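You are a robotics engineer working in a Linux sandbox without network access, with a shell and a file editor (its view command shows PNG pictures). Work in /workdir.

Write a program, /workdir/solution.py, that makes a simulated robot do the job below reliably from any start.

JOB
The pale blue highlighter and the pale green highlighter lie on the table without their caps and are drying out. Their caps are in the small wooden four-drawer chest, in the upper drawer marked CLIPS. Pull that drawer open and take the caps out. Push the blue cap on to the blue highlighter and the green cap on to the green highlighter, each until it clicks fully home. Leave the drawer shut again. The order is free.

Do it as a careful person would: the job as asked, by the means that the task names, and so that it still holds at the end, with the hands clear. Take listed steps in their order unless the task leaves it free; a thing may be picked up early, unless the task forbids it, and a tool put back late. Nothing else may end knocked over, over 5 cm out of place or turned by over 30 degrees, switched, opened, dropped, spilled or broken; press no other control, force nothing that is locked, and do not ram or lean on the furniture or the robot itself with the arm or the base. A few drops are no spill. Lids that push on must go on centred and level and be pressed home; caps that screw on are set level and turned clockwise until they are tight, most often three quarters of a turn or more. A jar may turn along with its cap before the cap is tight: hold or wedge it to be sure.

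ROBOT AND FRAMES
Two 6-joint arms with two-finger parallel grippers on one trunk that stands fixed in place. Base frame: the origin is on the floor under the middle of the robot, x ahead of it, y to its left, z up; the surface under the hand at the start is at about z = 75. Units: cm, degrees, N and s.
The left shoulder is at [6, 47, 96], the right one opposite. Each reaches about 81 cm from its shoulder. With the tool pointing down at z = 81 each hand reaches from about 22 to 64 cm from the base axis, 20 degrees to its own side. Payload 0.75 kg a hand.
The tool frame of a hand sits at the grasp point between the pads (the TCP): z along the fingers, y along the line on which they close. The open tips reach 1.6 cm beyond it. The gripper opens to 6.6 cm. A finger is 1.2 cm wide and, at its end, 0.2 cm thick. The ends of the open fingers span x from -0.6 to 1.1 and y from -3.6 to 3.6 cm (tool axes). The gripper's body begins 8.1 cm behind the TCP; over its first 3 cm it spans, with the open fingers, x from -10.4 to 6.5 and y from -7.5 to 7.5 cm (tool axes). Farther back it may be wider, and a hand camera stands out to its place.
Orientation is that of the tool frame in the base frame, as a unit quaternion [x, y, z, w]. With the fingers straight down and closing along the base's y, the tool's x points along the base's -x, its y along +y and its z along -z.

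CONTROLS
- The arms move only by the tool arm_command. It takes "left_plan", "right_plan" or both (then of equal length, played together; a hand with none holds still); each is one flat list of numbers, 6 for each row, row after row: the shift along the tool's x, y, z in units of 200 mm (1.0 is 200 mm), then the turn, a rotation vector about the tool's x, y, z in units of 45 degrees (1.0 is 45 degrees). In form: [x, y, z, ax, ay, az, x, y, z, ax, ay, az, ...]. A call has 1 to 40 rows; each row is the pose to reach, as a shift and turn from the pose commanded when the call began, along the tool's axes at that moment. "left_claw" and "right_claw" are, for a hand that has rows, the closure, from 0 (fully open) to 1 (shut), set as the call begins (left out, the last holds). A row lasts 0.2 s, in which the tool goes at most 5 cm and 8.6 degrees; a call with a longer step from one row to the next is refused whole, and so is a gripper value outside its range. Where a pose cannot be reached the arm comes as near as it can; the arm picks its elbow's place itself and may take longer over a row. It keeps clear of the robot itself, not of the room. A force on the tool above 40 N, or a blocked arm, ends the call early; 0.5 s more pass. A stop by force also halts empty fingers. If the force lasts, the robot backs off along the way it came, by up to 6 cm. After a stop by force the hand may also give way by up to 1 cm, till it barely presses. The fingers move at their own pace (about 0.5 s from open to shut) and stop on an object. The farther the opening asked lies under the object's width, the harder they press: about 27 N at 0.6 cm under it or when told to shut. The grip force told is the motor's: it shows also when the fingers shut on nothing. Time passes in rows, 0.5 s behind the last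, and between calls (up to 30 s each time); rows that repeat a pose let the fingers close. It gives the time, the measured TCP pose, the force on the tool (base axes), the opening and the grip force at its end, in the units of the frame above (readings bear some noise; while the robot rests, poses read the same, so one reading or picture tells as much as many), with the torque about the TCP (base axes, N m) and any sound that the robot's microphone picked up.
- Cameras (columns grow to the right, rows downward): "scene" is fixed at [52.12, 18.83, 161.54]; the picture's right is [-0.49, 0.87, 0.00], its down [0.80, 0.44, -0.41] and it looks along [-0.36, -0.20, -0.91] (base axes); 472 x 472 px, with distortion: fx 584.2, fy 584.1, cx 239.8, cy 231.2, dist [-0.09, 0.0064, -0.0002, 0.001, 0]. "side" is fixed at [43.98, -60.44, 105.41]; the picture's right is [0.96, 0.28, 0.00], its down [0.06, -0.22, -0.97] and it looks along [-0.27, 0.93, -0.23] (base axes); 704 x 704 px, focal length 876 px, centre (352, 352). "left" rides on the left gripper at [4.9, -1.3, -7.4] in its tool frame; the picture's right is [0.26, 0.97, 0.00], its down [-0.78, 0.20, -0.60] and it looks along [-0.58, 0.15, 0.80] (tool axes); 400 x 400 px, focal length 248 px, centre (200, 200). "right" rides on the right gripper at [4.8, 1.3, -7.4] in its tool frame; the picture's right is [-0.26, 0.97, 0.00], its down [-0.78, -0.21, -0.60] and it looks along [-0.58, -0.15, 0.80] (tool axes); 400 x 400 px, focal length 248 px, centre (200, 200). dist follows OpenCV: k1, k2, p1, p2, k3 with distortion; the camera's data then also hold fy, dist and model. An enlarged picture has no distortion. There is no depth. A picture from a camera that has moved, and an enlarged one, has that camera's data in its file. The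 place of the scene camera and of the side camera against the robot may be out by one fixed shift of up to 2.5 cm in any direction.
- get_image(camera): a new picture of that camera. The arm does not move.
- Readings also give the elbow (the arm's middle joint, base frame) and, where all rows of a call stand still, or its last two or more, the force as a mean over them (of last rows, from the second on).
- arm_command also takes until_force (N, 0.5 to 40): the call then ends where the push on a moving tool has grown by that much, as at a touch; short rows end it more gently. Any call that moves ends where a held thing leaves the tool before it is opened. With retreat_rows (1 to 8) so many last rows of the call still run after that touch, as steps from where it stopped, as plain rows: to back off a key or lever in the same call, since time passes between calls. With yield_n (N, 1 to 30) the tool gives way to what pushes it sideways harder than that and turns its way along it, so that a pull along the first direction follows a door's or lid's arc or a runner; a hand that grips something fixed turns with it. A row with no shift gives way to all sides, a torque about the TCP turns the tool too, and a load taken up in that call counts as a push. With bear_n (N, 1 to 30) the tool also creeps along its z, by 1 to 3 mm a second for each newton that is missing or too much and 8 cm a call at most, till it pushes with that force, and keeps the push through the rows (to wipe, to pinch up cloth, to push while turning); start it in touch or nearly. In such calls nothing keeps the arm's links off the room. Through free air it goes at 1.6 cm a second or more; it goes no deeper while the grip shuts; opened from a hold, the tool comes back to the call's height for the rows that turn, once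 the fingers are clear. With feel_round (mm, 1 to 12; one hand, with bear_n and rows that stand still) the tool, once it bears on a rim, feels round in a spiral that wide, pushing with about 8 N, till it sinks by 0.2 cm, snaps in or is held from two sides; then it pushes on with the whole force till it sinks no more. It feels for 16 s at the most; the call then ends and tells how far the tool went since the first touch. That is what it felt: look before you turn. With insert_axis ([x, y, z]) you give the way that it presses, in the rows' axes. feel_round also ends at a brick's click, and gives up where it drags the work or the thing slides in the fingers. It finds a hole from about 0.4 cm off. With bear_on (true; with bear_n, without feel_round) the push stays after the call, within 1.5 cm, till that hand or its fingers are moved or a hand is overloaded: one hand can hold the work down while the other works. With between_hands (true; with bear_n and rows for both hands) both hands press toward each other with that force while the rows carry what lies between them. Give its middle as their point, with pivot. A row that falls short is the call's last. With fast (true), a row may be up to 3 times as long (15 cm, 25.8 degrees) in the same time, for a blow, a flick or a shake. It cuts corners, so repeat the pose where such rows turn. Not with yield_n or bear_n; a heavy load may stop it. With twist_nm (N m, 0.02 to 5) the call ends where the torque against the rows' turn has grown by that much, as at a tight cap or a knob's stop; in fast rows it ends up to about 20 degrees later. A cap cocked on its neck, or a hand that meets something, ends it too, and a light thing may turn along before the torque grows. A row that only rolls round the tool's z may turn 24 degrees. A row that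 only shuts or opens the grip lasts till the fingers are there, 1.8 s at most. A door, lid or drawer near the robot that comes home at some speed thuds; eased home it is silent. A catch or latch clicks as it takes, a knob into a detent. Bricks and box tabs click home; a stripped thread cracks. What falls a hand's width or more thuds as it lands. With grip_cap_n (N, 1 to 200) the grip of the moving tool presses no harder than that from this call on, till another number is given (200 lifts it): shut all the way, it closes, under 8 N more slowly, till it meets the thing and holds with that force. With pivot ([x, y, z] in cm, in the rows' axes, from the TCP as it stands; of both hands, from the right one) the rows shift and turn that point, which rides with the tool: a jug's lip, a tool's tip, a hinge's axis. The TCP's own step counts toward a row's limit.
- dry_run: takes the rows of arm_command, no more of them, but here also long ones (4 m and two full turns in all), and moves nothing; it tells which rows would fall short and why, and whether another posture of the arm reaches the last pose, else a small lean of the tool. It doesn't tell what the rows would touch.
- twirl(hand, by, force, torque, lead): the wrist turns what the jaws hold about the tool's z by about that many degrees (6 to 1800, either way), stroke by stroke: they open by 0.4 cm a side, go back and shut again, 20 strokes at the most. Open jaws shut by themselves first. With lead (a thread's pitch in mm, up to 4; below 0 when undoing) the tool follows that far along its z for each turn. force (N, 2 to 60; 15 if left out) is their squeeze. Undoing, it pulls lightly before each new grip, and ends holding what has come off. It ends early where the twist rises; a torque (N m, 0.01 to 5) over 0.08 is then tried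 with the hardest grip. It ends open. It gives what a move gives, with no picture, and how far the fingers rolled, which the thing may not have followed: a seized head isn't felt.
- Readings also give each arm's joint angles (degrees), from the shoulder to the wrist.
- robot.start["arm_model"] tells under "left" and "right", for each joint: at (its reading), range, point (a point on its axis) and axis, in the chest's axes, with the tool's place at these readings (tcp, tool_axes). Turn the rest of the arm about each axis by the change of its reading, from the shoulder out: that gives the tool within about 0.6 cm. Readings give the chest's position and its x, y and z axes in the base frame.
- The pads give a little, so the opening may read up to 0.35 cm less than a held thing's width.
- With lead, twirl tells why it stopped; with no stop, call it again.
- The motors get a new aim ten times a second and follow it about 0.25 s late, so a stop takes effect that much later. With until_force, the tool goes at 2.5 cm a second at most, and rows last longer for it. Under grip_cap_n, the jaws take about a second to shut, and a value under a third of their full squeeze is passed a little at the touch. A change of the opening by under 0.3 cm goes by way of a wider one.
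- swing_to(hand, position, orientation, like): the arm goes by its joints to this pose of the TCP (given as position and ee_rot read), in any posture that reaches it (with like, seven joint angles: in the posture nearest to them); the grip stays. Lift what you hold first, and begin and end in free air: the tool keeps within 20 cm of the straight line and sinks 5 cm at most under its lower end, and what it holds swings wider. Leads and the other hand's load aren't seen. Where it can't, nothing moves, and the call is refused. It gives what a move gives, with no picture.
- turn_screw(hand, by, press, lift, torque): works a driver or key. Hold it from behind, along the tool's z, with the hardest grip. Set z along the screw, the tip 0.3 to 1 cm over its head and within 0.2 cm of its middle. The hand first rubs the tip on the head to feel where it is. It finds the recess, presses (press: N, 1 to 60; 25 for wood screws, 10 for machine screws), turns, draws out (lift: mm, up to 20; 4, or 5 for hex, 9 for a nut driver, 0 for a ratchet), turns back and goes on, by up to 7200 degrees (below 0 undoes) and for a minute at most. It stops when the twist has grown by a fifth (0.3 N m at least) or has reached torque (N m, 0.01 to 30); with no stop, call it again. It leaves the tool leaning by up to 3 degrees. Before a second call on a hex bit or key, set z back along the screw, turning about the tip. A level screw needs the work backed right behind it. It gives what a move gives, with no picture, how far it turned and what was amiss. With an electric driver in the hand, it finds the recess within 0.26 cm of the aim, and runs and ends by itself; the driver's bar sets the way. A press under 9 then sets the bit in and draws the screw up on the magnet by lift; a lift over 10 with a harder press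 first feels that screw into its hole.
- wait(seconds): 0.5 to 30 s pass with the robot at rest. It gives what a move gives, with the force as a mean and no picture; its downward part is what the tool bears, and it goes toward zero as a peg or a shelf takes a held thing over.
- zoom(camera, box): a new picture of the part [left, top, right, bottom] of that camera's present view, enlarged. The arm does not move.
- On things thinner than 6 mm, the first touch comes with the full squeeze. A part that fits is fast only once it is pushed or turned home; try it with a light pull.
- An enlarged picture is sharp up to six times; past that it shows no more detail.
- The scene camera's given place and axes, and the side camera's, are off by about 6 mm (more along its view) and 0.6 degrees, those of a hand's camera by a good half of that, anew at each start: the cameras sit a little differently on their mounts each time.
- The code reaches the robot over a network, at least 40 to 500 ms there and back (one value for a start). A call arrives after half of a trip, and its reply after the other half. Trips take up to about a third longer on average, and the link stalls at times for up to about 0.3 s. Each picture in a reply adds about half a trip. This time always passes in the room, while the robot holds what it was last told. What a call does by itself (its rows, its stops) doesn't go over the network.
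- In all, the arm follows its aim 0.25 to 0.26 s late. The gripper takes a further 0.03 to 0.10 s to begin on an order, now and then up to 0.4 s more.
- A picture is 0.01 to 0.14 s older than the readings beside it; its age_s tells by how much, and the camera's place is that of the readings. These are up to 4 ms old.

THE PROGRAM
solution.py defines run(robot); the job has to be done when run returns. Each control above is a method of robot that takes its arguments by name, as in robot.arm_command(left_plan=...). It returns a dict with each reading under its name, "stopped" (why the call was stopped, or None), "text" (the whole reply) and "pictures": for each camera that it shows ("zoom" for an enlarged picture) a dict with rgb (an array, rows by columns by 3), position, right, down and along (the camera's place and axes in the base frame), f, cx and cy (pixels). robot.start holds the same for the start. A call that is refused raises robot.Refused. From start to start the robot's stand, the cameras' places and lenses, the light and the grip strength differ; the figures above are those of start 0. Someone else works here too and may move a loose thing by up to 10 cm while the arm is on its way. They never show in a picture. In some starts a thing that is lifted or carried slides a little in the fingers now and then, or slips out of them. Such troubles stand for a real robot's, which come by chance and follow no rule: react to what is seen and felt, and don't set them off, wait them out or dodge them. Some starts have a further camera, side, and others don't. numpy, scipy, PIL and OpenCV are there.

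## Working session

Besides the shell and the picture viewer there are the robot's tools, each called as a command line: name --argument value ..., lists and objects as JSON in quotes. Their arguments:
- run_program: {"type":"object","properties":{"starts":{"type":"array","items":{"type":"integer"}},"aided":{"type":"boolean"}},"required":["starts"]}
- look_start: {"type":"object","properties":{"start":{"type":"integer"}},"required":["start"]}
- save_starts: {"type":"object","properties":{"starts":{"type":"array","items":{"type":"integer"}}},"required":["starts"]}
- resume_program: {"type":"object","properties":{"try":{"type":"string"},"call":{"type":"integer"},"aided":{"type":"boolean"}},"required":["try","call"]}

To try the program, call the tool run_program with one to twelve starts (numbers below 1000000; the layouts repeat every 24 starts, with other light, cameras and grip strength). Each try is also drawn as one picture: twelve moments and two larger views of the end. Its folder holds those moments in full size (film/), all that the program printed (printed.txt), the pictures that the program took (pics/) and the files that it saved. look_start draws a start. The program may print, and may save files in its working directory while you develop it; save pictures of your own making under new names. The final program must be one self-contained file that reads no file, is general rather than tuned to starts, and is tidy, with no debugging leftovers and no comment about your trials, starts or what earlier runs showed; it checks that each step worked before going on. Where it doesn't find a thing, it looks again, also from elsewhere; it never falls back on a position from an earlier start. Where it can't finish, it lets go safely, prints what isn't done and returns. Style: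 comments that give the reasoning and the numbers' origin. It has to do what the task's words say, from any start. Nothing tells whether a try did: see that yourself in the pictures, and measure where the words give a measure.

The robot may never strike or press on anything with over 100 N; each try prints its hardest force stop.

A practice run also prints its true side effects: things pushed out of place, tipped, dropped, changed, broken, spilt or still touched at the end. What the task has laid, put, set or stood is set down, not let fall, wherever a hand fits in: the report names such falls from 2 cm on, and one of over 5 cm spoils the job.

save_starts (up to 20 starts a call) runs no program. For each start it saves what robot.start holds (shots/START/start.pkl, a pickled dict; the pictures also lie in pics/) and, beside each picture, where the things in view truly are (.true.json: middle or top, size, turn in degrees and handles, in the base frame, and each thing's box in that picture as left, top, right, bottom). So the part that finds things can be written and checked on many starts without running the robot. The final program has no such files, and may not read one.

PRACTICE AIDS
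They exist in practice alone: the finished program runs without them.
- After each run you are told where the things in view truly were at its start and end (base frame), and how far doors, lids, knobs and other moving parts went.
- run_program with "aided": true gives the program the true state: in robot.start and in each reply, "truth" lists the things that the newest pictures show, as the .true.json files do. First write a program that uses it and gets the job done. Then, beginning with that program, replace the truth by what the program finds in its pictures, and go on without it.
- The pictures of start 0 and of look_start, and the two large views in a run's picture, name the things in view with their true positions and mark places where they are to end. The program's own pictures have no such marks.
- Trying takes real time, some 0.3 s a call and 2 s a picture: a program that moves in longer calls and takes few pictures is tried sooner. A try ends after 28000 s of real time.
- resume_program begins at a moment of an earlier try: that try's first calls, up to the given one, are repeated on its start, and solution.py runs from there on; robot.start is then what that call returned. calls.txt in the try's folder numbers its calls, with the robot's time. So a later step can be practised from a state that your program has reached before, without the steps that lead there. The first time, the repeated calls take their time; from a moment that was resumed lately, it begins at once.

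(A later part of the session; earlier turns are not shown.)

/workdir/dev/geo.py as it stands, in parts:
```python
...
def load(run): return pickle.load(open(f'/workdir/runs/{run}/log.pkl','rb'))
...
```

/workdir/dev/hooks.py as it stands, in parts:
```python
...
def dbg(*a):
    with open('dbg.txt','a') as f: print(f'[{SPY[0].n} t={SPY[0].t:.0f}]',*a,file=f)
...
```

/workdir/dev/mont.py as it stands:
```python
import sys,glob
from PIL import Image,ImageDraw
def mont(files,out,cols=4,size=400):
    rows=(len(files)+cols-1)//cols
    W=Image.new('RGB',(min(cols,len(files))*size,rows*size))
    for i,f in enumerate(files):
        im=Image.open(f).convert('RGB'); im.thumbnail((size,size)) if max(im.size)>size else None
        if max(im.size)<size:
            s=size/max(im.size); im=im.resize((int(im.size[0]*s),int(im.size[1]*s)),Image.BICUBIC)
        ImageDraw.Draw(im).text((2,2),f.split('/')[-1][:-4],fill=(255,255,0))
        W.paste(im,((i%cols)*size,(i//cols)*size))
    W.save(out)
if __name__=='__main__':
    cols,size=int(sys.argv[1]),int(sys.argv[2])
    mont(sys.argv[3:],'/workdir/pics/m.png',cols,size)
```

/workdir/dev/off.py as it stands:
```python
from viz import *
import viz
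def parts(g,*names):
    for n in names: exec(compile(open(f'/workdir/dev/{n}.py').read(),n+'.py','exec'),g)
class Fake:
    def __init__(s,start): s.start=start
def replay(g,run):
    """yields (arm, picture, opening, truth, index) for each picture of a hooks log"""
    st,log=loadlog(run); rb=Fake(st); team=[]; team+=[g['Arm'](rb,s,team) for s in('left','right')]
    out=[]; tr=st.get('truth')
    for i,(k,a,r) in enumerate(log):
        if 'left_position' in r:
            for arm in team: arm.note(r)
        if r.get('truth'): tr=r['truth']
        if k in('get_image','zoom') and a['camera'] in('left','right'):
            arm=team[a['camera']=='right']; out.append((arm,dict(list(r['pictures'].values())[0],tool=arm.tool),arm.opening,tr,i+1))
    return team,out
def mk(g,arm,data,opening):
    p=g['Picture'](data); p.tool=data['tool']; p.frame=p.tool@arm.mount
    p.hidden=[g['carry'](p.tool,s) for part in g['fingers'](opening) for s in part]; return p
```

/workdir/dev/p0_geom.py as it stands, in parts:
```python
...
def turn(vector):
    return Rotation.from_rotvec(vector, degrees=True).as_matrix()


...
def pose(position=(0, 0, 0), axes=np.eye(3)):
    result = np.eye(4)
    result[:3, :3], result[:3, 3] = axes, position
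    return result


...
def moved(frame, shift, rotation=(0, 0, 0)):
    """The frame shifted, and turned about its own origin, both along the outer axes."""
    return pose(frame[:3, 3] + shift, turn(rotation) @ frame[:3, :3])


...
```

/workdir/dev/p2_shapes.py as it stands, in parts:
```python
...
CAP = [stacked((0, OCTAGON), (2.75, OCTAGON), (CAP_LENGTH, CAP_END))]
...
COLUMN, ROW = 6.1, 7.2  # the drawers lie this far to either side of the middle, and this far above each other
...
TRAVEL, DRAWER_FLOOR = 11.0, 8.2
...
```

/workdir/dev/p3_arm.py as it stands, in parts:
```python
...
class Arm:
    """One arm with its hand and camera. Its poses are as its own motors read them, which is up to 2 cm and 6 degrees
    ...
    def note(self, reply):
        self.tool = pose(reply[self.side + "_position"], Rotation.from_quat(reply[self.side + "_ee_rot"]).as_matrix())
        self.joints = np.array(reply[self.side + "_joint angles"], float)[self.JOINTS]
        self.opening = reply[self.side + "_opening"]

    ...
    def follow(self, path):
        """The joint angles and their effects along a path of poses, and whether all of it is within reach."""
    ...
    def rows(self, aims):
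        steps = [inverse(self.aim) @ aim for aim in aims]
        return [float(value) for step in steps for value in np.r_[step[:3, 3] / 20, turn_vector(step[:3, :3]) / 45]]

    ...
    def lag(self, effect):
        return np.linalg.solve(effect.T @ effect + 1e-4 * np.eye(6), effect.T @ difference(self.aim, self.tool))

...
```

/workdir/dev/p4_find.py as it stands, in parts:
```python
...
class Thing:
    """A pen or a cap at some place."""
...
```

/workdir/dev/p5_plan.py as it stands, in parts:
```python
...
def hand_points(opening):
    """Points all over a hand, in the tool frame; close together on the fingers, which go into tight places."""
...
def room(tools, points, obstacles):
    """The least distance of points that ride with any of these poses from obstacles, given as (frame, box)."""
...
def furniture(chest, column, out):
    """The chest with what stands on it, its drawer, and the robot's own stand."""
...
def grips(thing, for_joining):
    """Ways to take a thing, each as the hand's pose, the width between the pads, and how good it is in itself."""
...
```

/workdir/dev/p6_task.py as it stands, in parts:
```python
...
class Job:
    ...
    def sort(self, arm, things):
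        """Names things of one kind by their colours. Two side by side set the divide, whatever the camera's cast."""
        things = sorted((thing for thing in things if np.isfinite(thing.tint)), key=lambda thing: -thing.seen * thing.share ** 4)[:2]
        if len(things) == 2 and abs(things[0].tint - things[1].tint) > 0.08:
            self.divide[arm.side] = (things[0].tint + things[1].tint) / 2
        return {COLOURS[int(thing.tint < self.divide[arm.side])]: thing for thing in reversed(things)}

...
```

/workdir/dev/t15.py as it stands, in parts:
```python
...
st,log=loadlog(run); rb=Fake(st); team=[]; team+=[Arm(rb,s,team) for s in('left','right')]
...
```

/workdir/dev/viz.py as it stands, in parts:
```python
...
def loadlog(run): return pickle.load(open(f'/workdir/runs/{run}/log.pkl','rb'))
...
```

```bash
cd /workdir; cat dev/t15.py; python3 - <<'E'
import pickle,numpy as np
np.set_printoptions(precision=2,suppress=True,linewidth=200)
st,L=pickle.load(open('runs/022_start8/log.pkl','rb'))
for i in (91,95,99,103,107,111):
    k,a,r=L[i]
    print(i+1,k,len(a.get('left_plan',[]))//6, r.get('text','')[:900].replace('\n',' | '))
    print()
E
python3 dev/mont.py 3 472 runs/022_start8/film/02* runs/022_start8/film/05* runs/022_start8/film/11*
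```

```text
from off import *
G=globals(); parts(G,'p0_geom','p1_fit','p2_shapes','p3_arm','p4_find','p5_plan')
run,side,lo,hi=sys.argv[1],sys.argv[2],int(sys.argv[3]),int(sys.argv[4])
st,log=loadlog(run); rb=Fake(st); team=[]; team+=[Arm(rb,s,team) for s in('left','right')]
A=team[side=='right']; prev=None
for i,(k,a,r) in enumerate(log[:hi]):
    if 'left_position' in r:
        j0=A.joints
        for arm in team: arm.note(r)
        if side+'_plan' in a:
            row=np.array(a[side+'_plan'][-6:]); A.aim=A.aim@pose(row[:3]*20,turn(row[3:]*45))
            if r['stopped']: A.aim=A.tool
            q,eff=A.follow([A.tool])[0][0]; lag=A.lag(eff)
            if i+1>=lo: print(i+1,'dq',q-prev,'lag',lag)
            prev=q
print(eff[:3])
92 wait 0 time: 116.3 | left_position: [27.72, -12.1, 96.61] | left_ee_rot: [0.745, -0.626, 0.18, 0.146] | left_contact_force: [-8.9, 24.3, -3.5] | left_mean force: [-9.76, 26.3, -4.93] | left_ft_torque: [0.15, 0.11, -0.04] | left_opening: 1.37 | left_grasp_force: 29.9 | left_joint angles: [68.3, 40.8, 0.0, 50.0, 5.5, 62.8, 166.8] | left_elbow: [14.91, 24.59, 114.79] | right_position: [29.15, -23.53, 85.3] | right_ee_rot: [0.545, 0.647, 0.352, -0.401] | right_contact_force: [1.0, 0.9, 3.6] | right_mean force: [1.25, 1.51, 3.74] | right_ft_torque: [-0.19, -0.01, -0.17] | right_opening: 1.37 | right_grasp_force: 30.0 | right_joint angles: [12.3, 20.4, 0.0, 139.3, 84.0, 64.9, 21.2] | right_elbow: [21.72, -43.6, 121.98] | chest position: [-0.02, 0.01, 95.98] | chest axes: [[1.0, 0.0, 0.0], [0.0, 1.0, 0.0], [0.0, 0.0, 1.0]]

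96 arm_command 11 time: 127.8 | left_position: [27.09, -16.43, 87.58] | left_ee_rot: [0.762, -0.617, 0.115, 0.161] | left_contact_force: [-5.3, 15.0, 1.1] | left_ft_torque: [-0.17, -0.19, 0.03] | left_opening: 1.37 | left_grasp_force: 29.3 | left_joint angles: [68.8, 67.2, 0.0, 15.4, 9.6, 76.6, 170.2] | left_elbow: [16.79, 19.11, 102.1] | right_position: [29.02, -23.57, 85.25] | right_ee_rot: [0.545, 0.647, 0.351, -0.402] | right_contact_force: [0.0, 0.5, 2.9] | right_ft_torque: [-0.05, 0.0, -0.1] | right_opening: 1.37 | right_grasp_force: 29.5 | right_joint angles: [12.3, 20.5, 0.0, 139.4, 84.0, 65.0, 21.2] | right_elbow: [21.72, -43.6, 121.98] | left joints allow a turn about the tool's z of: [340.0, 0.0] | chest position: [-0.02, 0.01, 95.98] | chest axes: [[1.0, 0.0, 0.0], [0.0, 1.0, 0.0], [0.0, 0.0, 1.0]]

100 arm_command 6 time: 131.8 | left_position: [26.38, -15.91, 86.14] | left_ee_rot: [0.772, -0.597, 0.15, 0.157] | left_contact_force: [14.1, -36.7, -2.2] | left_ft_torque: [0.32, 0.19, -0.06] | left_opening: 1.37 | left_grasp_force: 30.1 | left_joint angles: [70.3, 55.6, 0.0, 41.6, 6.8, 58.5, 172.4] | left_elbow: [15.5, 20.49, 108.0] | right_position: [29.01, -23.58, 85.24] | right_ee_rot: [0.545, 0.646, 0.35, -0.403] | right_contact_force: [-0.7, 0.3, 3.1] | right_ft_torque: [-0.07, 0.03, -0.04] | right_opening: 1.37 | right_grasp_force: 29.8 | right_joint angles: [12.3, 20.5, 0.0, 139.5, 84.0, 65.0, 21.2] | right_elbow: [21.72, -43.6, 121.98] | left joints allow a turn about the tool's z of: [340.0, 0.0] | chest position: [-0.02, 0.01, 95.98] | chest axes: [[1.0, 0.0, 0.0], [0.0, 1.0, 0.0], [0.0, 0.0, 1.0]]

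104 arm_command 10 time: 137.5 | left_position: [26.63, -16.47, 88.2] | left_ee_rot: [0.774, -0.591, 0.159, 0.163] | left_contact_force: [-9.1, 24.5, -4.1] | left_ft_torque: [-0.28, -0.1, 0.0] | left_opening: 1.37 | left_grasp_force: 29.8 | left_joint angles: [70.3, 55.6, 0.0, 38.1, 6.5, 60.7, 173.6] | left_elbow: [15.5, 20.49, 108.0] | right_position: [29.01, -23.57, 85.24] | right_ee_rot: [0.545, 0.646, 0.35, -0.403] | right_contact_force: [-2.2, -0.4, -0.3] | right_ft_torque: [-0.05, -0.04, -0.07] | right_opening: 1.37 | right_grasp_force: 30.3 | right_joint angles: [12.3, 20.5, 0.0, 139.4, 83.9, 65.0, 21.3] | right_elbow: [21.72, -43.6, 121.98] | left joints allow a turn about the tool's z of: [340.0, 0.0] | chest position: [-0.02, 0.01, 95.98] | chest axes: [[1.0, 0.0, 0.0], [0.0, 1.0, 0.0], [0.0, 0.0, 1.0]]

108 arm_command 4 time: 140.9 | left_position: [26.49, -16.7, 87.55] | left_ee_rot: [0.768, -0.584, 0.186, 0.187] | left_contact_force: [12.4, -35.1, -2.1] | left_ft_torque: [0.37, 0.05, -0.03] | left_opening: 1.37 | left_grasp_force: 30.2 | left_joint angles: [70.3, 52.1, 0.0, 47.4, 7.9, 50.6, 172.4] | left_elbow: [15.21, 21.29, 109.71] | right_position: [29.01, -23.57, 85.24] | right_ee_rot: [0.545, 0.647, 0.35, -0.403] | right_contact_force: [-1.7, 0.6, 0.0] | right_ft_torque: [0.0, -0.03, -0.08] | right_opening: 1.37 | right_grasp_force: 29.8 | right_joint angles: [12.3, 20.5, 0.0, 139.4, 83.9, 65.0, 21.3] | right_elbow: [21.72, -43.6, 121.98] | left joints allow a turn about the tool's z of: [340.0, 0.0] | chest position: [-0.02, 0.01, 95.98] | chest axes: [[1.0, 0.0, 0.0], [0.0, 1.0, 0.0], [0.0, 0.0, 1.0]]

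112 arm_command 6 time: 144.8 | left_position: [26.81, -16.15, 87.08] | left_ee_rot: [0.77, -0.58, 0.186, 0.189] | left_contact_force: [11.6, -32.9, -2.9] | left_ft_torque: [0.33, 0.02, -0.07] | left_opening: 1.37 | left_grasp_force: 30.0 | left_joint angles: [69.8, 51.0, 0.0, 50.6, 8.5, 48.5, 171.8] | left_elbow: [15.31, 21.59, 110.31] | right_position: [29.02, -23.57, 85.25] | right_ee_rot: [0.545, 0.647, 0.35, -0.403] | right_contact_force: [-1.1, -0.2, 0.4] | right_ft_torque: [-0.02, -0.04, -0.02] | right_opening: 1.37 | right_grasp_force: 30.2 | right_joint angles: [12.3, 20.5, 0.0, 139.4, 83.9, 65.0, 21.3] | right_elbow: [21.72, -43.6, 121.98] | left joints allow a turn about the tool's z of: [340.0, 0.0] | chest position: [-0.02, 0.01, 95.98] | chest axes: [[1.0, 0.0, 0.0], [0.0, 1.0, 0.0], [0.0, 0.0, 1.0]]
```

View /workdir/pics/m.png

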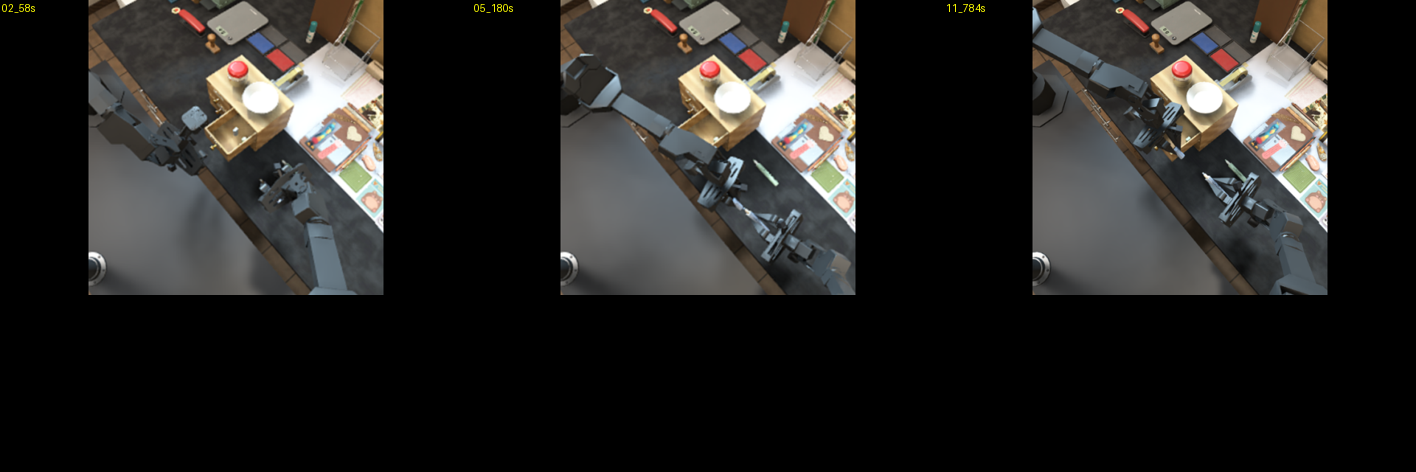

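```bash
cd /workdir; python3 - <<'E'
import pickle,numpy as np,glob,re
np.set_printoptions(precision=0,suppress=True,linewidth=200)
st,L=pickle.load(open('runs/022_start8/log.pkl','rb'))
for s in('left','right'): print(s,np.array(st['arm_model'][s]['range']).T)
for d in sorted(glob.glob('runs/02[0-2]_*')):
    st,L=pickle.load(open(d+'/log.pkl','rb'))
    J={s:np.array([r[s+'_joint angles'] for k,a,r in L if s+'_joint angles' in r]) for s in('left','right')}
    txt=open(d+'/dbg.txt').read()
    print(d[5:], 'L',J['left'].min(0),J['left'].max(0),'R',J['right'].min(0),J['right'].max(0))
    for m in list(re.finditer(r'\] meet (.*)\n(?:.*\n)*?\[(\d+) t=\d+\] joint',txt))[:3]:
        n=int(m.group(2)); r=[r for k,a,r in L[:n] if 'left_joint angles' in r][-1]
        print('     ',m.group(1),np.array(r['left_joint angles']),np.array(r['right_joint angles']))
E
```

```text
left [[-175. -104.    0.    2. -175. -105. -175.]
 [ 175.   70.    0.  178.  175.  126.  175.]]
right [[-175. -104.    0.    2. -175. -105. -175.]
 [ 175.   70.    0.  178.  175.  126.  175.]]
020_start0 L [ 27. -18.   0.  71. -39.  23. -69.] [ 78.  37.   0. 124.  32.  94. 154.] R [32.  6.  0. 78. -9. 31. 25.] [ 56.  48.   0. 137. 115.  73. 128.]
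      [ -4. -25.  15.  10.  35.   5.] [ 62.  30.   0.  90.  25.  30. 132.] [ 37.  18.   0. 137. 114.  53.  25.]
      [ -7. -31.  13.   0.  35.   5.] [ 58.  27.   0.  84.  21.  42. 134.] [ 33.  23.   0. 131. 110.  56.  27.]
020_start1 L [ 32.  -7.   0.  68. -35.  27. -30.] [ 86.  27.   0. 115.  34.  86. 147.] R [27.  5.  0. 93. -9. 21. 21.] [ 53.  29.   0. 144. 107.  73. 121.]
020_start3 L [ 51.  -7.   0.  31. -39.  25. -38.] [ 84.  58.   0. 104.  16.  92. 162.] R [14.  6.  0. 93. -9. 23. 30.] [ 44.  38.   0. 132.  92.  72. 112.]
      [ -7. -22.  13.  10.  35.   5.] [ 62.  27.   0.  83.  13.  38. 152.] [ 28.  23.   0. 124.  92.  60.  35.]
      [ -7. -31.  13.  10.  35.   5.] [ 66.  44.   0.  55.   9.  46. 160.] [ 14.  20.   0. 132.  81.  66.  31.]
020_start4 L [ 40.  -8.   0.  83. -42.  22. -43.] [ 80.  24.   0. 114.   0.  92. 100.] R [38.  6.  0. 91. -9. 35. 46.] [ 46.  22.   0. 106.  38.  72. 120.]
021_start1 L [ 32.  -7.   0.  84. -35.  46.  32.] [ 85.  20.   0. 114.   0.  86. 109.] R [44.  3.  0. 93. -9. 22. 46.] [ 56.  34.   0. 119.  62.  73. 132.]
021_start4 L [ 40.  -8.   0.  55. -44.  24. -60.] [ 83.  44.   0. 114.  30.  92. 160.] R [25.  5.  0. 85. -9. 23. 33.] [ 48.  42.   0. 139. 106.  72. 120.]
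      [-10. -28.  17.   0.  35.   4.] [ 61.  26.   0.  78.  21.  50. 135.] [ 36.   8.   0. 138. 105.  50.  37.]
      [ -7. -31.  13.  10.  35.   4.] [ 65.  39.   0.  60.   5.  61. 159.] [ 25.  22.   0. 128.  90.  63.  33.]
022_start1 L [ 32.  -7.   0.  71. -35.  21. -51.] [ 85.  28.   0. 116.  48.  86. 168.] R [ 20.   6.   0.  91.  -9.  19. -40.] [ 53.  37.   0. 149. 169.  95. 123.]
      [ -1. -22.  23.   0.  35.   4.] [ 53.  20.   0.  82.  25.  52. 137.] [ 37.  10.   0. 119.  94.  48.  56.]
022_start10 L [ 26. -14.   0.  81. -45.  22. -58.] [ 81.  34.   0. 124.  52.  80. 164.] R [31.  5.  0. 75. -8. 26. 32.] [ 52.  46.   0. 124. 115.  72. 125.]
      [-10. -22.  15.   0.  35.   4.] [ 52.   8.   0. 117.  52.  27. 102.] [ 48.  23.   0. 119. 115.  43.  37.]
      [-10. -31.  11.  10.  35.   4.] [ 64.  26.   0.  91.   8.  34. 162.] [ 32.  28.   0. 124.  96.  59.  32.]
022_start11 L [ 40.  -7.   0.  60. -36.  21. -44.] [ 90.  44.   0. 119.  15.  93. 169.] R [25.  6.  0. 93. -9. 18. 20.] [ 53.  37.   0. 139.  98.  72. 121.]
      [ -7. -31.  11.  10.  35.   4.] [ 69.  33.   0.  79.  12.  39. 164.] [ 26.  22.   0. 138.  95.  62.  22.]
      [ -7.   -31.    11.    10.    35.     2.82] [ 68.  32.   0.  80.  14.  40. 164.] [ 26.  23.   0. 139.  98.  63.  20.]
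022_start5 L [ 35. -11.   0.  76. -48.  30. -55.] [ 81.  32.   0. 123.  36.  89. 129.] R [39.  4.  0. 73. -8. 24. 35.] [ 53.  48.   0. 131. 116.  72. 126.]
      [-10. -22.  15.   0.  35.   4.] [ 47.  14.   0. 105.  34.  46. 107.] [ 50.  24.   0. 116. 115.  40.  39.]
      [-10. -31.  15.   0.  35.   4.] [ 57.  25.   0.  86.  24.  47. 123.] [ 39.  17.   0. 131. 109.  50.  35.]
022_start6 L [ 41.  -8.   0.  70. -38.  28. -34.] [ 90.  37.   0. 117.  26.  87. 162.] R [27.  5.  0. 93. -8. 18. 26.] [ 53.  37.   0. 138.  96.  72. 121.]
      [ -4. -28.  17.  10.  35.   4.] [ 61.  22.   0.  90.  26.  34. 144.] [ 30.  14.   0. 129.  90.  59.  41.]
      [ -7.   -31.    13.    10.    35.     3.94] [ 67.  31.   0.  76.  11.  45. 162.] [ 27.  18.   0. 138.  96.  62.  26.]
022_start7 L [ 41.  -8.   0.  51. -39.  25. -66.] [ 75.  49.   0. 110.  32.  87. 144.] R [24.  6.  0. 73. -8. 29. 24.] [ 44.  50.   0. 135. 103.  72. 115.]
      [ -7. -22.  13.  10.  35.   4.] [ 53.  27.   0.  87.  26.  39. 132.] [ 32.  30.   0. 111.  89.  57.  45.]
      [-10. -31.  11.   0.  35.   4.] [ 60.  44.   0.  52.  13.  66. 144.] [ 24.  22.   0. 135. 102.  58.  24.]
022_start8 L [ 52.  -8.   0.  15. -37.  28. -37.] [ 83.  67.   0. 105.  19.  96. 174.] R [12.  6.  0. 93. -9. 24. 18.] [ 44.  29.   0. 147.  97.  72. 109.]
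      [-10. -31.  11.  10.  35.   4.] [ 69.  67.   0.  15.  10.  77. 170.] [ 12.  20.   0. 139.  84.  65.  21.]
      [-10. -31.  11.   0.  35.   4.] [ 68.  45.   0.  63.  17.  41. 154.] [ 14.  15.   0. 147.  97.  59.  18.]
      [ -7. -22.  13.  10.  35.   4.] [ 64.  28.   0.  89.  12.  29. 161.] [ 28.  22.   0. 126.  90.  58.  34.]
022_start9 L [ 40. -10.   0.  62. -34.  26. -57.] [ 81.  40.   0. 115.  28.  81. 158.] R [24.  5.  0. 85. -8. 20. 22.] [ 48.  42.   0. 144. 108.  72. 119.]
      [-10. -31.  13.   0.  35.   4.] [ 61.  30.   0.  80.  28.  41. 136.] [ 28.  14.   0. 144. 108.  57.  22.]
      [ -7. -31.  13.  10.  35.   4.] [ 62.  32.   0.  74.  16.  47. 155.] [ 24.  20.   0. 130.  89.  62.  33.]
```

```bash
cd /workdir/dev; python3 t15.py 022_start8 left 174 215 | cut -c1-150;  python3 t15.py 022_start8 left 255 285 | cut -c1-150; cd ..; python3 - <<'E'
import pickle,numpy as np
st,L=pickle.load(open('runs/022_start8/log.pkl','rb'))
for i in list(range(173,200))+list(range(254,280)):
    k,a,r=L[i]
    if k=='arm_command': print(i+1,r['left_position'],r['left_joint angles'],r['left_contact_force'],[x for x in r['text'].split('\n') if 'allow' in x or 'short' in x or 'clear' in x or 'reach' in x])
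E
```

```text
174 dq [  2.45   2.64  12.     3.41 -20.6   -0.18] lag [ 0.3  -1.15  0.42  0.59 -0.54  0.32]
178 dq [ 0.33  2.13 -7.63 -2.2   6.84  3.26] lag [-0.04 -0.98 -0.76  0.53  0.33 -0.15]
182 dq [-0.21  2.59 -4.71 -0.2   2.6   0.19] lag [-0.18 -1.43  0.18  0.9  -0.84 -0.32]
186 dq [ 0.37  0.04  0.16 -0.31 -0.87  0.47] lag [ 0.23 -3.64  1.21  0.57 -0.73 -0.1 ]
190 dq [-0.09 -0.02  0.05  0.04  0.07 -0.43] lag [-0.26 -3.81  2.08  1.13 -1.44 -0.79]
194 dq [ 0.13 -0.12  1.01 -0.35 -0.12  0.09] lag [ 0.17 -3.6   1.17  0.73 -0.87 -0.15]
198 dq [-0.17 -0.04 -0.06  0.61 -0.71 -0.77] lag [-0.25 -3.84  1.51  0.98 -1.22 -0.41]
202 dq [-0.04 -0.07 -1.18 -0.3   0.63  0.82] lag [-0.19 -3.51  0.82  0.79 -0.83 -0.33]
206 dq [ 0.15  0.04  0.45 -0.16  0.46 -0.03] lag [ 0.18 -3.3   1.3   0.58 -0.84 -0.04]
210 dq [-0.04 -0.1  -0.16  0.03 -0.9   0.12] lag [-0.28 -3.54  1.36  1.08 -1.13 -0.72]
214 dq [-0.05 -0.02  0.22 -0.02  0.91 -0.29] lag [-0.25 -3.35  1.48  1.15 -1.18 -0.6 ]
[[-1.1  -0.05 -0.14 -0.24 -0.16 -0.  ]
 [-0.38  0.11  0.36 -0.11  0.26  0.  ]
 [-0.   -1.16 -0.69  0.06 -0.17 -0.  ]]
256 dq [-0.58  0.49 -3.38  0.3   4.45 -0.44] lag [-0.25 -1.32 -0.11  1.38 -0.24 -0.95]
260 dq [ 0.22  2.08 -2.91 -1.13  1.23  1.4 ] lag [ 0.09 -1.25 -0.03  0.86 -0.44 -0.28]
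264 dq [ 0.05 -0.01 -0.    0.89 -0.62 -0.25] lag [ 0.15 -3.37  0.9   0.71 -0.58 -0.14]
268 dq [ 0.14 -0.05  0.1  -0.63  0.06  0.47] lag [ 0.02 -3.29  0.9   1.03 -0.32 -0.58]
272 dq [-0.11 -0.13  0.21  0.28 -0.04 -0.64] lag [-0.24 -3.14  0.74  1.01 -0.52 -0.75]
276 dq [-0.06 -0.05 -0.4   0.06  0.56 -0.18] lag [-0.17 -3.07  0.18  0.73 -0.67 -0.04]
280 dq [ 0.02 -0.09  0.38 -0.11 -0.78  0.26] lag [ 0.2  -3.09  1.09  1.12 -0.94 -0.88]
284 dq [-0.16 -0.1   0.87  1.43 -0.75 -1.66] lag [-0.15 -3.05  0.56  0.55 -0.51  0.  ]
[[-0.94 -0.04 -0.22 -0.16 -0.19 -0.  ]
 [-0.41  0.09  0.45 -0.1   0.23 -0.  ]
 [-0.   -1.02 -0.67  0.04 -0.18 -0.  ]]
174 [27.2, -14.18, 87.54] [67.6, 44.9, 0.0, 62.6, 16.6, 40.8, 153.5] [3.8, -5.6, 5.5] ["left joints allow a turn about the tool's z of: [330.0, -20.0]"]
178 [27.23, -15.09, 89.06] [67.9, 47.1, 0.0, 54.9, 14.6, 47.8, 156.5] [-12.0, 26.9, -0.9] ["left joints allow a turn about the tool's z of: [330.0, -10.0]"]
182 [27.65, -15.74, 88.88] [67.7, 49.6, 0.0, 50.3, 14.3, 50.2, 156.7] [-10.8, 24.7, 0.6] ["left joints allow a turn about the tool's z of: [330.0, -10.0]"]
186 [27.43, -16.01, 88.85] [68.0, 49.7, 0.0, 50.4, 14.0, 49.5, 157.4] [3.8, -7.3, -2.1] ["left joints allow a turn about the tool's z of: [330.0, -10.0]"]
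190 [27.5, -15.95, 88.83] [68.0, 49.6, 0.0, 50.5, 14.1, 49.5, 156.8] [4.4, -10.4, -1.2] ["left joints allow a turn about the tool's z of: [330.0, -20.0]"]
194 [27.32, -15.64, 88.27] [68.1, 49.6, 0.0, 51.4, 13.8, 49.5, 156.8] [2.2, -4.3, -4.0] ["left joints allow a turn about the tool's z of: [330.0, -10.0]"]
198 [27.49, -15.85, 88.51] [67.9, 49.5, 0.0, 51.5, 14.3, 48.6, 156.1] [4.4, -10.6, -1.7] ["left joints allow a turn about the tool's z of: [330.0, -20.0]"]
256 [29.06, -5.74, 90.69] [64.0, 28.2, 0.0, 86.0, 12.8, 33.8, 160.9] [-8.2, 12.7, 0.5] ["left joints allow a turn about the tool's z of: [330.0, -10.0]"]
260 [29.37, -6.56, 90.26] [64.1, 30.2, 0.0, 83.2, 11.8, 34.9, 162.1] [-7.5, 18.8, -0.6] ["left joints allow a turn about the tool's z of: [330.0, -10.0]"]
264 [29.29, -6.82, 90.42] [64.2, 30.2, 0.0, 83.1, 12.5, 34.3, 162.1] [7.5, -15.0, -3.0] ["left joints allow a turn about the tool's z of: [330.0, -10.0]"]
268 [29.23, -6.76, 90.37] [64.4, 30.2, 0.0, 83.2, 11.7, 34.4, 162.7] [8.4, -15.8, -1.1] ["left joints allow a turn about the tool's z of: [330.0, -10.0]"]
272 [29.25, -6.67, 90.38] [64.3, 30.1, 0.0, 83.3, 12.1, 34.4, 161.9] [5.3, -13.6, -1.9] ["left joints allow a turn about the tool's z of: [330.0, -10.0]"]
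276 [29.28, -6.7, 90.6] [64.2, 30.0, 0.0, 83.0, 12.0, 35.0, 161.9] [-3.5, 6.7, -6.6] ["left joints allow a turn about the tool's z of: [330.0, -10.0]"]
280 [29.34, -6.72, 90.57] [64.2, 29.9, 0.0, 83.3, 12.0, 34.1, 162.1] [8.7, -16.0, -0.3] ["left joints allow a turn about the tool's z of: [330.0, -10.0]"]
```

```bash
cd /workdir/dev; cat > t25.py <<'E'
from off import *
import glob
G=globals(); parts(G,'p0_geom','p1_fit','p2_shapes','p3_arm','p4_find','p5_plan')
np.set_printoptions(precision=2,suppress=True,linewidth=200)
for d in sorted(glob.glob('/workdir/runs/02[0-2]_*')):
  run=d.split('/')[-1]
  st,log=loadlog(run)
  for side in ('left','right'):
    rb=Fake(st); team=[]; team+=[Arm(rb,s,team) for s in('left','right')]
    A=team[side=='right']; prev=A.joints; rows=[]
    for i,(k,a,r) in enumerate(log):
        if 'left_position' in r:
            for arm in team: arm.note(r)
            if side+'_plan' in a:
                P=np.array(a[side+'_plan']).reshape(-1,6); a0=A.aim
                row=P[-1]; A.aim=A.aim@pose(row[:3]*20,turn(row[3:]*45))
                if r['stopped']: A.aim=A.tool; continue
                q,eff=A.follow([A.tool])[0][0]; lag=A.lag(eff); dq=q-prev; prev=q
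                if len(P)>1 and np.abs(P[-1]-P[-2]).max()<1e-9 and np.abs(P[-1]).max()>0: rows.append(np.r_[dq,lag,np.hypot(eff[2,1],0)])
    R=np.array(rows); out=''
    for j in (0,1,2):
        for sg in (-1,1):
            m=(sg*R[:,j]>0.3)&(sg*R[:,j]<8)
            out+=f' j{j}{"-+"[sg>0]} '+(f'{np.percentile(R[m,6+j],10):5.2f} {np.median(R[m,6+j]):5.2f} {np.percentile(R[m,6+j],90):5.2f}' if m.sum() else ' '*17)
    print(run[:12].ljust(12),side[0],out)
    if run=='022_start8' and side=='left':
        m=abs(R[:,1])>0.15; print(R[m][:,[1,7,12]].T)
E
python3 t25.py
```

```text
020_start0   l  j0- -0.37 -0.19 -0.01 j0+ -0.19  0.04  0.21 j1- -1.95 -1.55 -1.06 j1+  0.19  0.46  0.65 j2- -0.77 -0.55 -0.14 j2+  0.17  0.49  0.97
020_start0   r  j0- -0.14  0.01  0.14 j0+ -0.07 -0.01  0.24 j1- -2.11 -1.52 -1.15 j1+  0.66  0.80  0.95 j2- -0.78 -0.38  0.03 j2+ -0.82  0.26  0.47
020_start1   l  j0- -0.43 -0.29 -0.21 j0+ -0.19 -0.10 -0.00 j1- -2.36 -2.15 -1.65 j1+  0.16  0.43  0.67 j2- -0.57 -0.26  0.18 j2+ -0.19  0.33  0.94
020_start1   r  j0- -0.24 -0.05  0.11 j0+  0.14  0.14  0.14 j1- -1.13 -0.90  0.66 j1+  0.54  0.85  1.34 j2- -0.26 -0.19 -0.11 j2+  0.24  0.46  0.61
020_start3   l  j0- -0.26 -0.20  0.02 j0+ -0.06  0.06  0.16 j1- -1.74 -1.57 -0.78 j1+  0.08  0.55  0.69 j2- -0.79 -0.39  0.25 j2+ -0.08  0.46  0.61
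020_start3   r  j0- -0.26 -0.11  0.04 j0+  0.06  0.13  0.18 j1- -1.58 -1.42 -0.00 j1+  0.53  0.74  0.95 j2- -0.97 -0.44 -0.14 j2+ -0.10  0.28  0.57
020_start4   l  j0- -0.48 -0.21 -0.11 j0+ -0.09  0.01  0.35 j1- -2.41 -2.29 -0.29 j1+  0.22  0.65  0.79 j2- -0.54 -0.48 -0.34 j2+  0.24  0.33  0.61
020_start4   r  j0- -0.23 -0.02 -0.01 j0+  0.26  0.26  0.26 j1- -1.44 -1.28 -1.11 j1+  0.69  0.69  0.69 j2- -0.14  0.17  0.39 j2+  0.18  0.33  0.47
021_start1   l  j0- -0.14 -0.11 -0.09 j0+ -0.07 -0.07 -0.07 j1- -1.45 -1.38 -1.32 j1+  0.42  0.64  0.77 j2- -0.84 -0.35 -0.25 j2+  0.12  0.16  0.21
021_start1   r  j0- -0.31 -0.16 -0.02 j0+  0.02  0.15  0.26 j1-  0.82  0.82  0.82 j1+ -0.11  0.07  0.83 j2- -0.48 -0.34 -0.19 j2+  0.16  0.39  0.69
021_start4   l  j0- -0.38 -0.17  0.09 j0+  0.01  0.12  0.22 j1- -1.90 -1.35  0.50 j1+  0.19  0.48  0.77 j2- -0.96 -0.51  0.04 j2+ -0.08  0.63  0.82
021_start4   r  j0- -0.17 -0.13  0.05 j0+  0.07  0.08  0.13 j1- -1.69 -1.27 -1.02 j1+  0.46  0.72  0.96 j2- -0.40 -0.26  0.05 j2+ -0.09  0.46  0.89
022_start1   l  j0- -0.36 -0.20  0.21 j0+ -0.28  0.01  0.14 j1- -1.98 -1.60 -1.32 j1+  0.38  0.57  1.40 j2- -0.62 -0.33 -0.04 j2+  0.13  0.45  0.79
022_start1   r  j0- -0.26 -0.18  0.09 j0+  0.09  0.27  0.43 j1- -1.50 -0.05  0.65 j1+  0.60  0.71  0.86 j2- -0.16 -0.05  0.45 j2+ -0.38  0.20  0.57
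022_start10  l  j0- -0.32 -0.13  0.01 j0+  0.04  0.14  0.22 j1- -1.27 -1.04  0.51 j1+  0.40  0.69  0.86 j2- -0.84 -0.49  0.07 j2+  0.09  0.34  0.70
022_start10  r  j0- -0.26 -0.11  0.11 j0+  0.04  0.14  0.18 j1- -1.90 -1.56  0.10 j1+  0.51  0.67  0.83 j2- -0.29 -0.14 -0.00 j2+  0.34  0.59  0.74
022_start11  l  j0- -0.24 -0.12 -0.02 j0+ -0.07  0.00  0.10 j1- -1.71 -1.37  0.42 j1+  0.17  0.38  0.67 j2- -0.58 -0.38 -0.12 j2+  0.31  0.52  0.67
022_start11  r  j0- -0.26 -0.14  0.17 j0+  0.27  0.27  0.27 j1- -1.17 -0.94  0.43 j1+  0.57  0.79  0.90 j2- -0.87 -0.61 -0.31 j2+  0.26  0.38  0.64
022_start5   l  j0- -0.19 -0.11  0.00 j0+ -0.10 -0.01  0.14 j1- -1.31 -1.21  0.35 j1+  0.34  0.53  0.81 j2- -0.81 -0.58 -0.11 j2+ -0.00  0.26  0.79
022_start5   r  j0- -0.23  0.04  0.15 j0+  0.04  0.06  0.12 j1- -1.69 -1.56 -1.43 j1+  0.69  0.94  1.23 j2- -0.98 -0.72 -0.26 j2+  0.04  0.57  1.09
022_start6   l  j0- -0.30 -0.15 -0.01 j0+ -0.10  0.01  0.21 j1- -1.56 -1.17 -0.36 j1+  0.41  0.62  0.79 j2- -0.64 -0.52 -0.26 j2+  0.07  0.30  0.58
022_start6   r  j0- -0.20  0.00  0.18 j0+ -0.19 -0.04 -0.03 j1- -1.56 -1.49 -1.29 j1+  0.30  0.65  0.74 j2- -0.61 -0.43 -0.36 j2+  0.28  0.53  0.73
022_start7   l  j0- -0.34 -0.22 -0.07 j0+  0.01  0.11  0.20 j1- -2.61 -1.84 -1.68 j1+  0.28  0.66  0.85 j2- -0.54 -0.26  0.09 j2+  0.28  0.43  1.08
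022_start7   r  j0- -0.09 -0.06 -0.03 j0+  0.14  0.18  0.23 j1- -1.74 -1.38  0.27 j1+  0.55  0.66  0.82 j2- -0.66 -0.39  0.10 j2+  0.20  0.25  0.29
022_start8   l  j0- -0.31 -0.14 -0.06 j0+  0.00  0.16  0.29 j1- -4.98 -3.35 -1.44 j1+ -1.31 -0.92  0.62 j2- -0.48  0.00  0.65 j2+  0.57  0.94  1.59
[[-26.38   0.43  13.58  14.34   3.54   2.97   2.14  -5.04  -6.36  -1.83  -2.75   4.9    1.35   2.85  -0.79  -6.36  25.06  27.15 -12.3   -3.5   -1.11  -0.15  -0.19  -0.15  -0.16  -0.26 -13.51   6.02
    2.64   2.13   2.59  -0.24 -14.36 -12.2    5.23   0.49   2.08  -0.16   0.65   0.6    1.16  -0.68 -12.03   3.27   5.42   1.     1.44  -0.16 -12.09   6.01   5.86   0.75   2.03   0.15  -0.15   0.93
    1.16  -0.9   -0.18 -11.95   3.18   4.55   1.22   1.59  -0.17 -12.11   5.77   6.38   0.72   1.35   0.61   0.78   1.3   -0.71  -0.36  -0.21  -0.21  -0.22 -12.49   3.53   5.11   2.07   0.8    1.13
   -1.1   -0.19  -0.15 -12.01]
 [ -0.87   0.94   0.63   0.51   0.6    0.83   1.14  -1.53  -2.02   0.92  -1.43   0.55   0.73   0.62  -1.69  -1.45   0.86   1.92  -2.76  -5.3   -5.22  -4.82  -4.74  -4.55  -3.95  -3.95  -3.99  -1.32
   -1.15  -0.98  -1.43  -3.02  -4.    -3.35  -0.83  -1.32  -1.25  -2.78  -0.71  -0.75  -0.62  -3.55  -3.67  -0.85  -0.92  -1.02  -1.13  -2.82  -3.53  -0.95  -1.06  -0.87  -1.17  -3.42  -3.08  -0.68
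   -0.63  -3.56  -3.43  -3.72  -1.64  -0.87  -1.18  -1.27  -3.65  -3.53  -1.    -1.39  -0.97  -0.91  -0.76  -0.97  -0.66  -3.51  -4.02  -3.96  -3.51  -3.26  -3.26  -1.21  -0.94  -0.96  -0.68  -0.49
   -3.35  -3.72  -3.35  -3.66]
 [  0.6    0.6    0.72   0.85   0.87   0.88   0.89   0.79   0.77   0.79   0.88   0.89   0.88   0.88   0.88   0.88   1.1    1.17   1.15   1.17   1.16   1.16   1.16   1.16   1.16   1.16   1.07   1.1
    1.13   1.14   1.16   1.16   1.05   0.96   1.     1.     1.02   1.02   1.02   1.03   1.04   1.03   0.92   0.97   1.     1.02   1.03   1.02   0.92   0.97   1.     1.02   1.03   1.03   1.03   1.04
    1.05   1.04   1.03   0.93   0.97   0.99   1.01   1.02   1.02   0.92   0.97   1.     1.02   1.03   1.03   1.04   1.05   1.04   1.03   1.03   1.03   1.03   0.92   0.97   1.     1.03   1.04   1.05
    1.04   1.03   1.03   0.92]]
022_start8   r  j0- -0.19 -0.14 -0.09 j0+  0.53  0.53  0.53 j1- -1.14 -0.68  0.51 j1+ -0.83  0.60  0.98 j2- -0.25 -0.23 -0.20 j2+  0.25  0.56  0.82
022_start9   l  j0- -0.35 -0.12  0.00 j0+ -0.07  0.12  0.15 j1- -1.63 -1.57  0.58 j1+  0.16  0.47  0.64 j2- -0.44 -0.20  0.04 j2+  0.30  0.47  0.60
022_start9   r  j0- -0.17 -0.13 -0.09 j0+ -0.01  0.09  0.17 j1- -1.69 -1.34 -0.06 j1+  0.57  0.67  0.76 j2- -0.50 -0.36  0.17 j2+ -0.27  0.57  0.59
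```

```bash
cd /workdir/dev; cat off.py rp.py; cat > t26.py <<'E'
from off import *
G=globals(); parts(G,'p0_geom','p1_fit','p2_shapes','p3_arm','p4_find','p5_plan')
np.set_printoptions(precision=2,suppress=True,linewidth=200)
chest=pose((38.5,16.7,75))
for out in (11,10.5):
  obs=furniture(chest,-COLUMN,out)
  drawer=chest@pose((-out,-COLUMN,0))
  for y in (0,-4.1):
   for dyaw in (0,-10,10):
    cap=Thing(CAP,drawer@pose((7.5,y,DRAWER_FLOOR),turn(Z*(90+dyaw))))
    res=[]
    for tool,width,worth,what in grips(cap,True):
        for opening in (3.4,2.8,2.3):
            pts=hand_points(opening); tools=[moved(tool,Z*u) for u in (0,1.5,3,6)]
            rs=[room(tools,pts,[o]) for o in obs]
            res.append((min(rs),tuple(int(w) for w in what),opening,int(np.argmin(rs)),round(tool[1,0],1)))
    res.sort(reverse=True)
    print(out,y,dyaw,[(round(float(r[0]),2),)+r[1:4] for r in res if r[1][0]%180==0 and r[4]<0][:4],[(round(float(r[0]),2),)+r[1:4] for r in res if r[1][0]%180==0 and r[4]>0][:2])
E
python3 t26.py
```

```text
from viz import *
import viz
def parts(g,*names):
    for n in names: exec(compile(open(f'/workdir/dev/{n}.py').read(),n+'.py','exec'),g)
class Fake:
    def __init__(s,start): s.start=start
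def replay(g,run):
    """yields (arm, picture, opening, truth, index) for each picture of a hooks log"""
    st,log=loadlog(run); rb=Fake(st); team=[]; team+=[g['Arm'](rb,s,team) for s in('left','right')]
    out=[]; tr=st.get('truth')
    for i,(k,a,r) in enumerate(log):
        if 'left_position' in r:
            for arm in team: arm.note(r)
        if r.get('truth'): tr=r['truth']
        if k in('get_image','zoom') and a['camera'] in('left','right'):
            arm=team[a['camera']=='right']; out.append((arm,dict(list(r['pictures'].values())[0],tool=arm.tool),arm.opening,tr,i+1))
    return team,out
def mk(g,arm,data,opening):
    p=g['Picture'](data); p.tool=data['tool']; p.frame=p.tool@arm.mount
    p.hidden=[g['carry'](p.tool,s) for part in g['fingers'](opening) for s in part]; return p
"""replays a hooks log: pictures are served in order, arm readings follow"""
from off import *
import os,shutil
def setup(G,run,*extra):
    parts(G,'p0_geom','p1_fit','p2_shapes','p3_arm','p4_find','p5_plan','p6_task',*extra); G.setdefault('run',None); parts(G,'hooks')
    st,log=loadlog(run); os.makedirs('/tmp/rp',exist_ok=True); os.chdir('/tmp/rp'); shutil.rmtree('dbg',ignore_errors=True)
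    class Rb:
        start=st; n=0
        def seek(s,n):
            for k,a,r in log[:n-1]:
                if 'left_position' in r:
                    for arm in j.team: arm.note(r)
            s.n=n-1
            f=f'/workdir/runs/{run}/state.pkl'
            if os.path.exists(f):
                S=pickle.load(open(f,'rb')); t=S[min(k for k in S if k>=n)]
                for a,m in zip(j.team,t['mounts']): a.mount=m
                j.held={a:([G['PEN'],G['CAP'],G['CAPPED']][t['held'][a.side][0]],t['held'][a.side][1]) for a in j.team if a.side in t['held']}
                j.bridge,j.twist,j.chest,j.out=t['bridge'],t['twist'],t['chest'],t['out']
        def _pic(s,camera,**kw):
            while not(log[s.n][0] in('zoom','get_image') and log[s.n][1]['camera']==camera): s.n+=1
            r=log[s.n][2]; s.n+=1
            if r.get('truth'): G['TRUTH']['now']=r['truth']
            d=list(r['pictures'].values())[0]; return {'pictures':{'zoom':d,camera:d}}
        zoom=get_image=_pic
        def wait(s,**k): return {}
    rb=Rb(); j=G['Job'](rb); G['dbg']=lambda *a: print(rb.n,' '.join(' '.join(map(str,a)).split()))
    return j,rb,log
11 0 0 [(1.41, (180, 15, 18), 2.3, 5), (1.17, (180, 20, 18), 2.3, 8), (1.16, (180, 15, 18), 2.8, 5), (1.15, (180, 20, 18), 2.8, 8)] [(1.41, (0, 15, -18), 2.3, 5), (1.17, (0, 20, -18), 2.3, 9)]
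11 0 -10 [(1.32, (180, 15, 13), 2.3, 2), (1.1, (180, 15, 13), 2.8, 2), (1.09, (180, 25, 13), 2.3, 8), (1.08, (180, 20, 13), 2.3, 8)] [(0.94, (0, 15, -18), 2.3, 9), (0.83, (0, 15, -18), 2.8, 2)]
11 0 10 [(0.94, (180, 15, 18), 2.3, 8), (0.83, (180, 15, 18), 2.8, 2), (0.58, (180, 15, 18), 3.4, 2), (0.56, (180, 15, 13), 2.3, 2)] [(1.32, (0, 15, -13), 2.3, 2), (1.1, (0, 15, -13), 2.8, 2)]
11 -4.1 0 [(-0.14, (180, 15, 18), 3.4, 8), (-0.14, (180, 15, 18), 2.8, 8), (-0.14, (180, 15, 18), 2.3, 8), (-0.14, (180, 15, 13), 3.4, 8)] [(0.46, (0, 20, -13), 2.8, 9), (0.46, (0, 20, -13), 2.3, 9)]
11 -4.1 -10 [(-0.14, (180, 15, 18), 2.3, 8), (-0.15, (180, 15, 18), 2.8, 8), (-0.16, (180, 15, 13), 2.3, 8), (-0.16, (180, 15, 13), 2.8, 8)] [(0.25, (0, 15, -18), 2.3, 8), (0.21, (0, 15, -18), 2.8, 8)]
11 -4.1 10 [(-0.16, (180, 15, 18), 2.3, 8), (-0.17, (180, 20, 0), 2.3, 8), (-0.17, (180, 25, 18), 3.4, 8), (-0.18, (180, 25, 7), 3.4, 8)] [(0.36, (0, 25, -13), 2.3, 9), (0.36, (0, 25, -13), 2.8, 8)]
10.5 0 0 [(1.02, (180, 15, 18), 2.3, 2), (0.91, (180, 20, 18), 2.3, 2), (0.8, (180, 15, 18), 2.8, 2), (0.68, (180, 20, 18), 2.8, 2)] [(1.02, (0, 15, -18), 2.3, 2), (0.91, (0, 20, -18), 2.3, 2)]
10.5 0 -10 [(0.99, (180, 25, 13), 2.3, 2), (0.92, (180, 20, 13), 2.3, 2), (0.92, (180, 15, 18), 2.3, 5), (0.83, (180, 15, 13), 2.3, 2)] [(0.55, (0, 15, -18), 2.3, 2), (0.35, (0, 15, -18), 2.8, 2)]
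10.5 0 10 [(0.55, (180, 15, 18), 2.3, 2), (0.36, (180, 20, 18), 2.3, 2), (0.35, (180, 15, 18), 2.8, 2), (0.17, (180, 20, 18), 2.8, 2)] [(0.92, (0, 20, -13), 2.3, 2), (0.92, (0, 25, -13), 2.3, 3)]
10.5 -4.1 0 [(-0.14, (180, 15, 18), 3.4, 8), (-0.14, (180, 15, 18), 2.8, 8), (-0.14, (180, 15, 18), 2.3, 8), (-0.14, (180, 15, 13), 3.4, 8)] [(0.46, (0, 20, -13), 2.3, 9), (0.4, (0, 20, -18), 3.4, 9)]
10.5 -4.1 -10 [(-0.14, (180, 15, 18), 2.3, 8), (-0.15, (180, 15, 18), 2.8, 8), (-0.16, (180, 15, 13), 2.3, 8), (-0.16, (180, 15, 13), 2.8, 8)] [(0.25, (0, 15, -18), 2.3, 8), (0.21, (0, 15, -18), 2.8, 8)]
10.5 -4.1 10 [(-0.16, (180, 15, 18), 2.3, 8), (-0.17, (180, 25, 18), 3.4, 8), (-0.18, (180, 20, 18), 2.3, 8), (-0.18, (180, 15, 18), 3.4, 8)] [(0.36, (0, 25, -13), 2.3, 9), (0.36, (0, 25, -13), 2.8, 8)]
```

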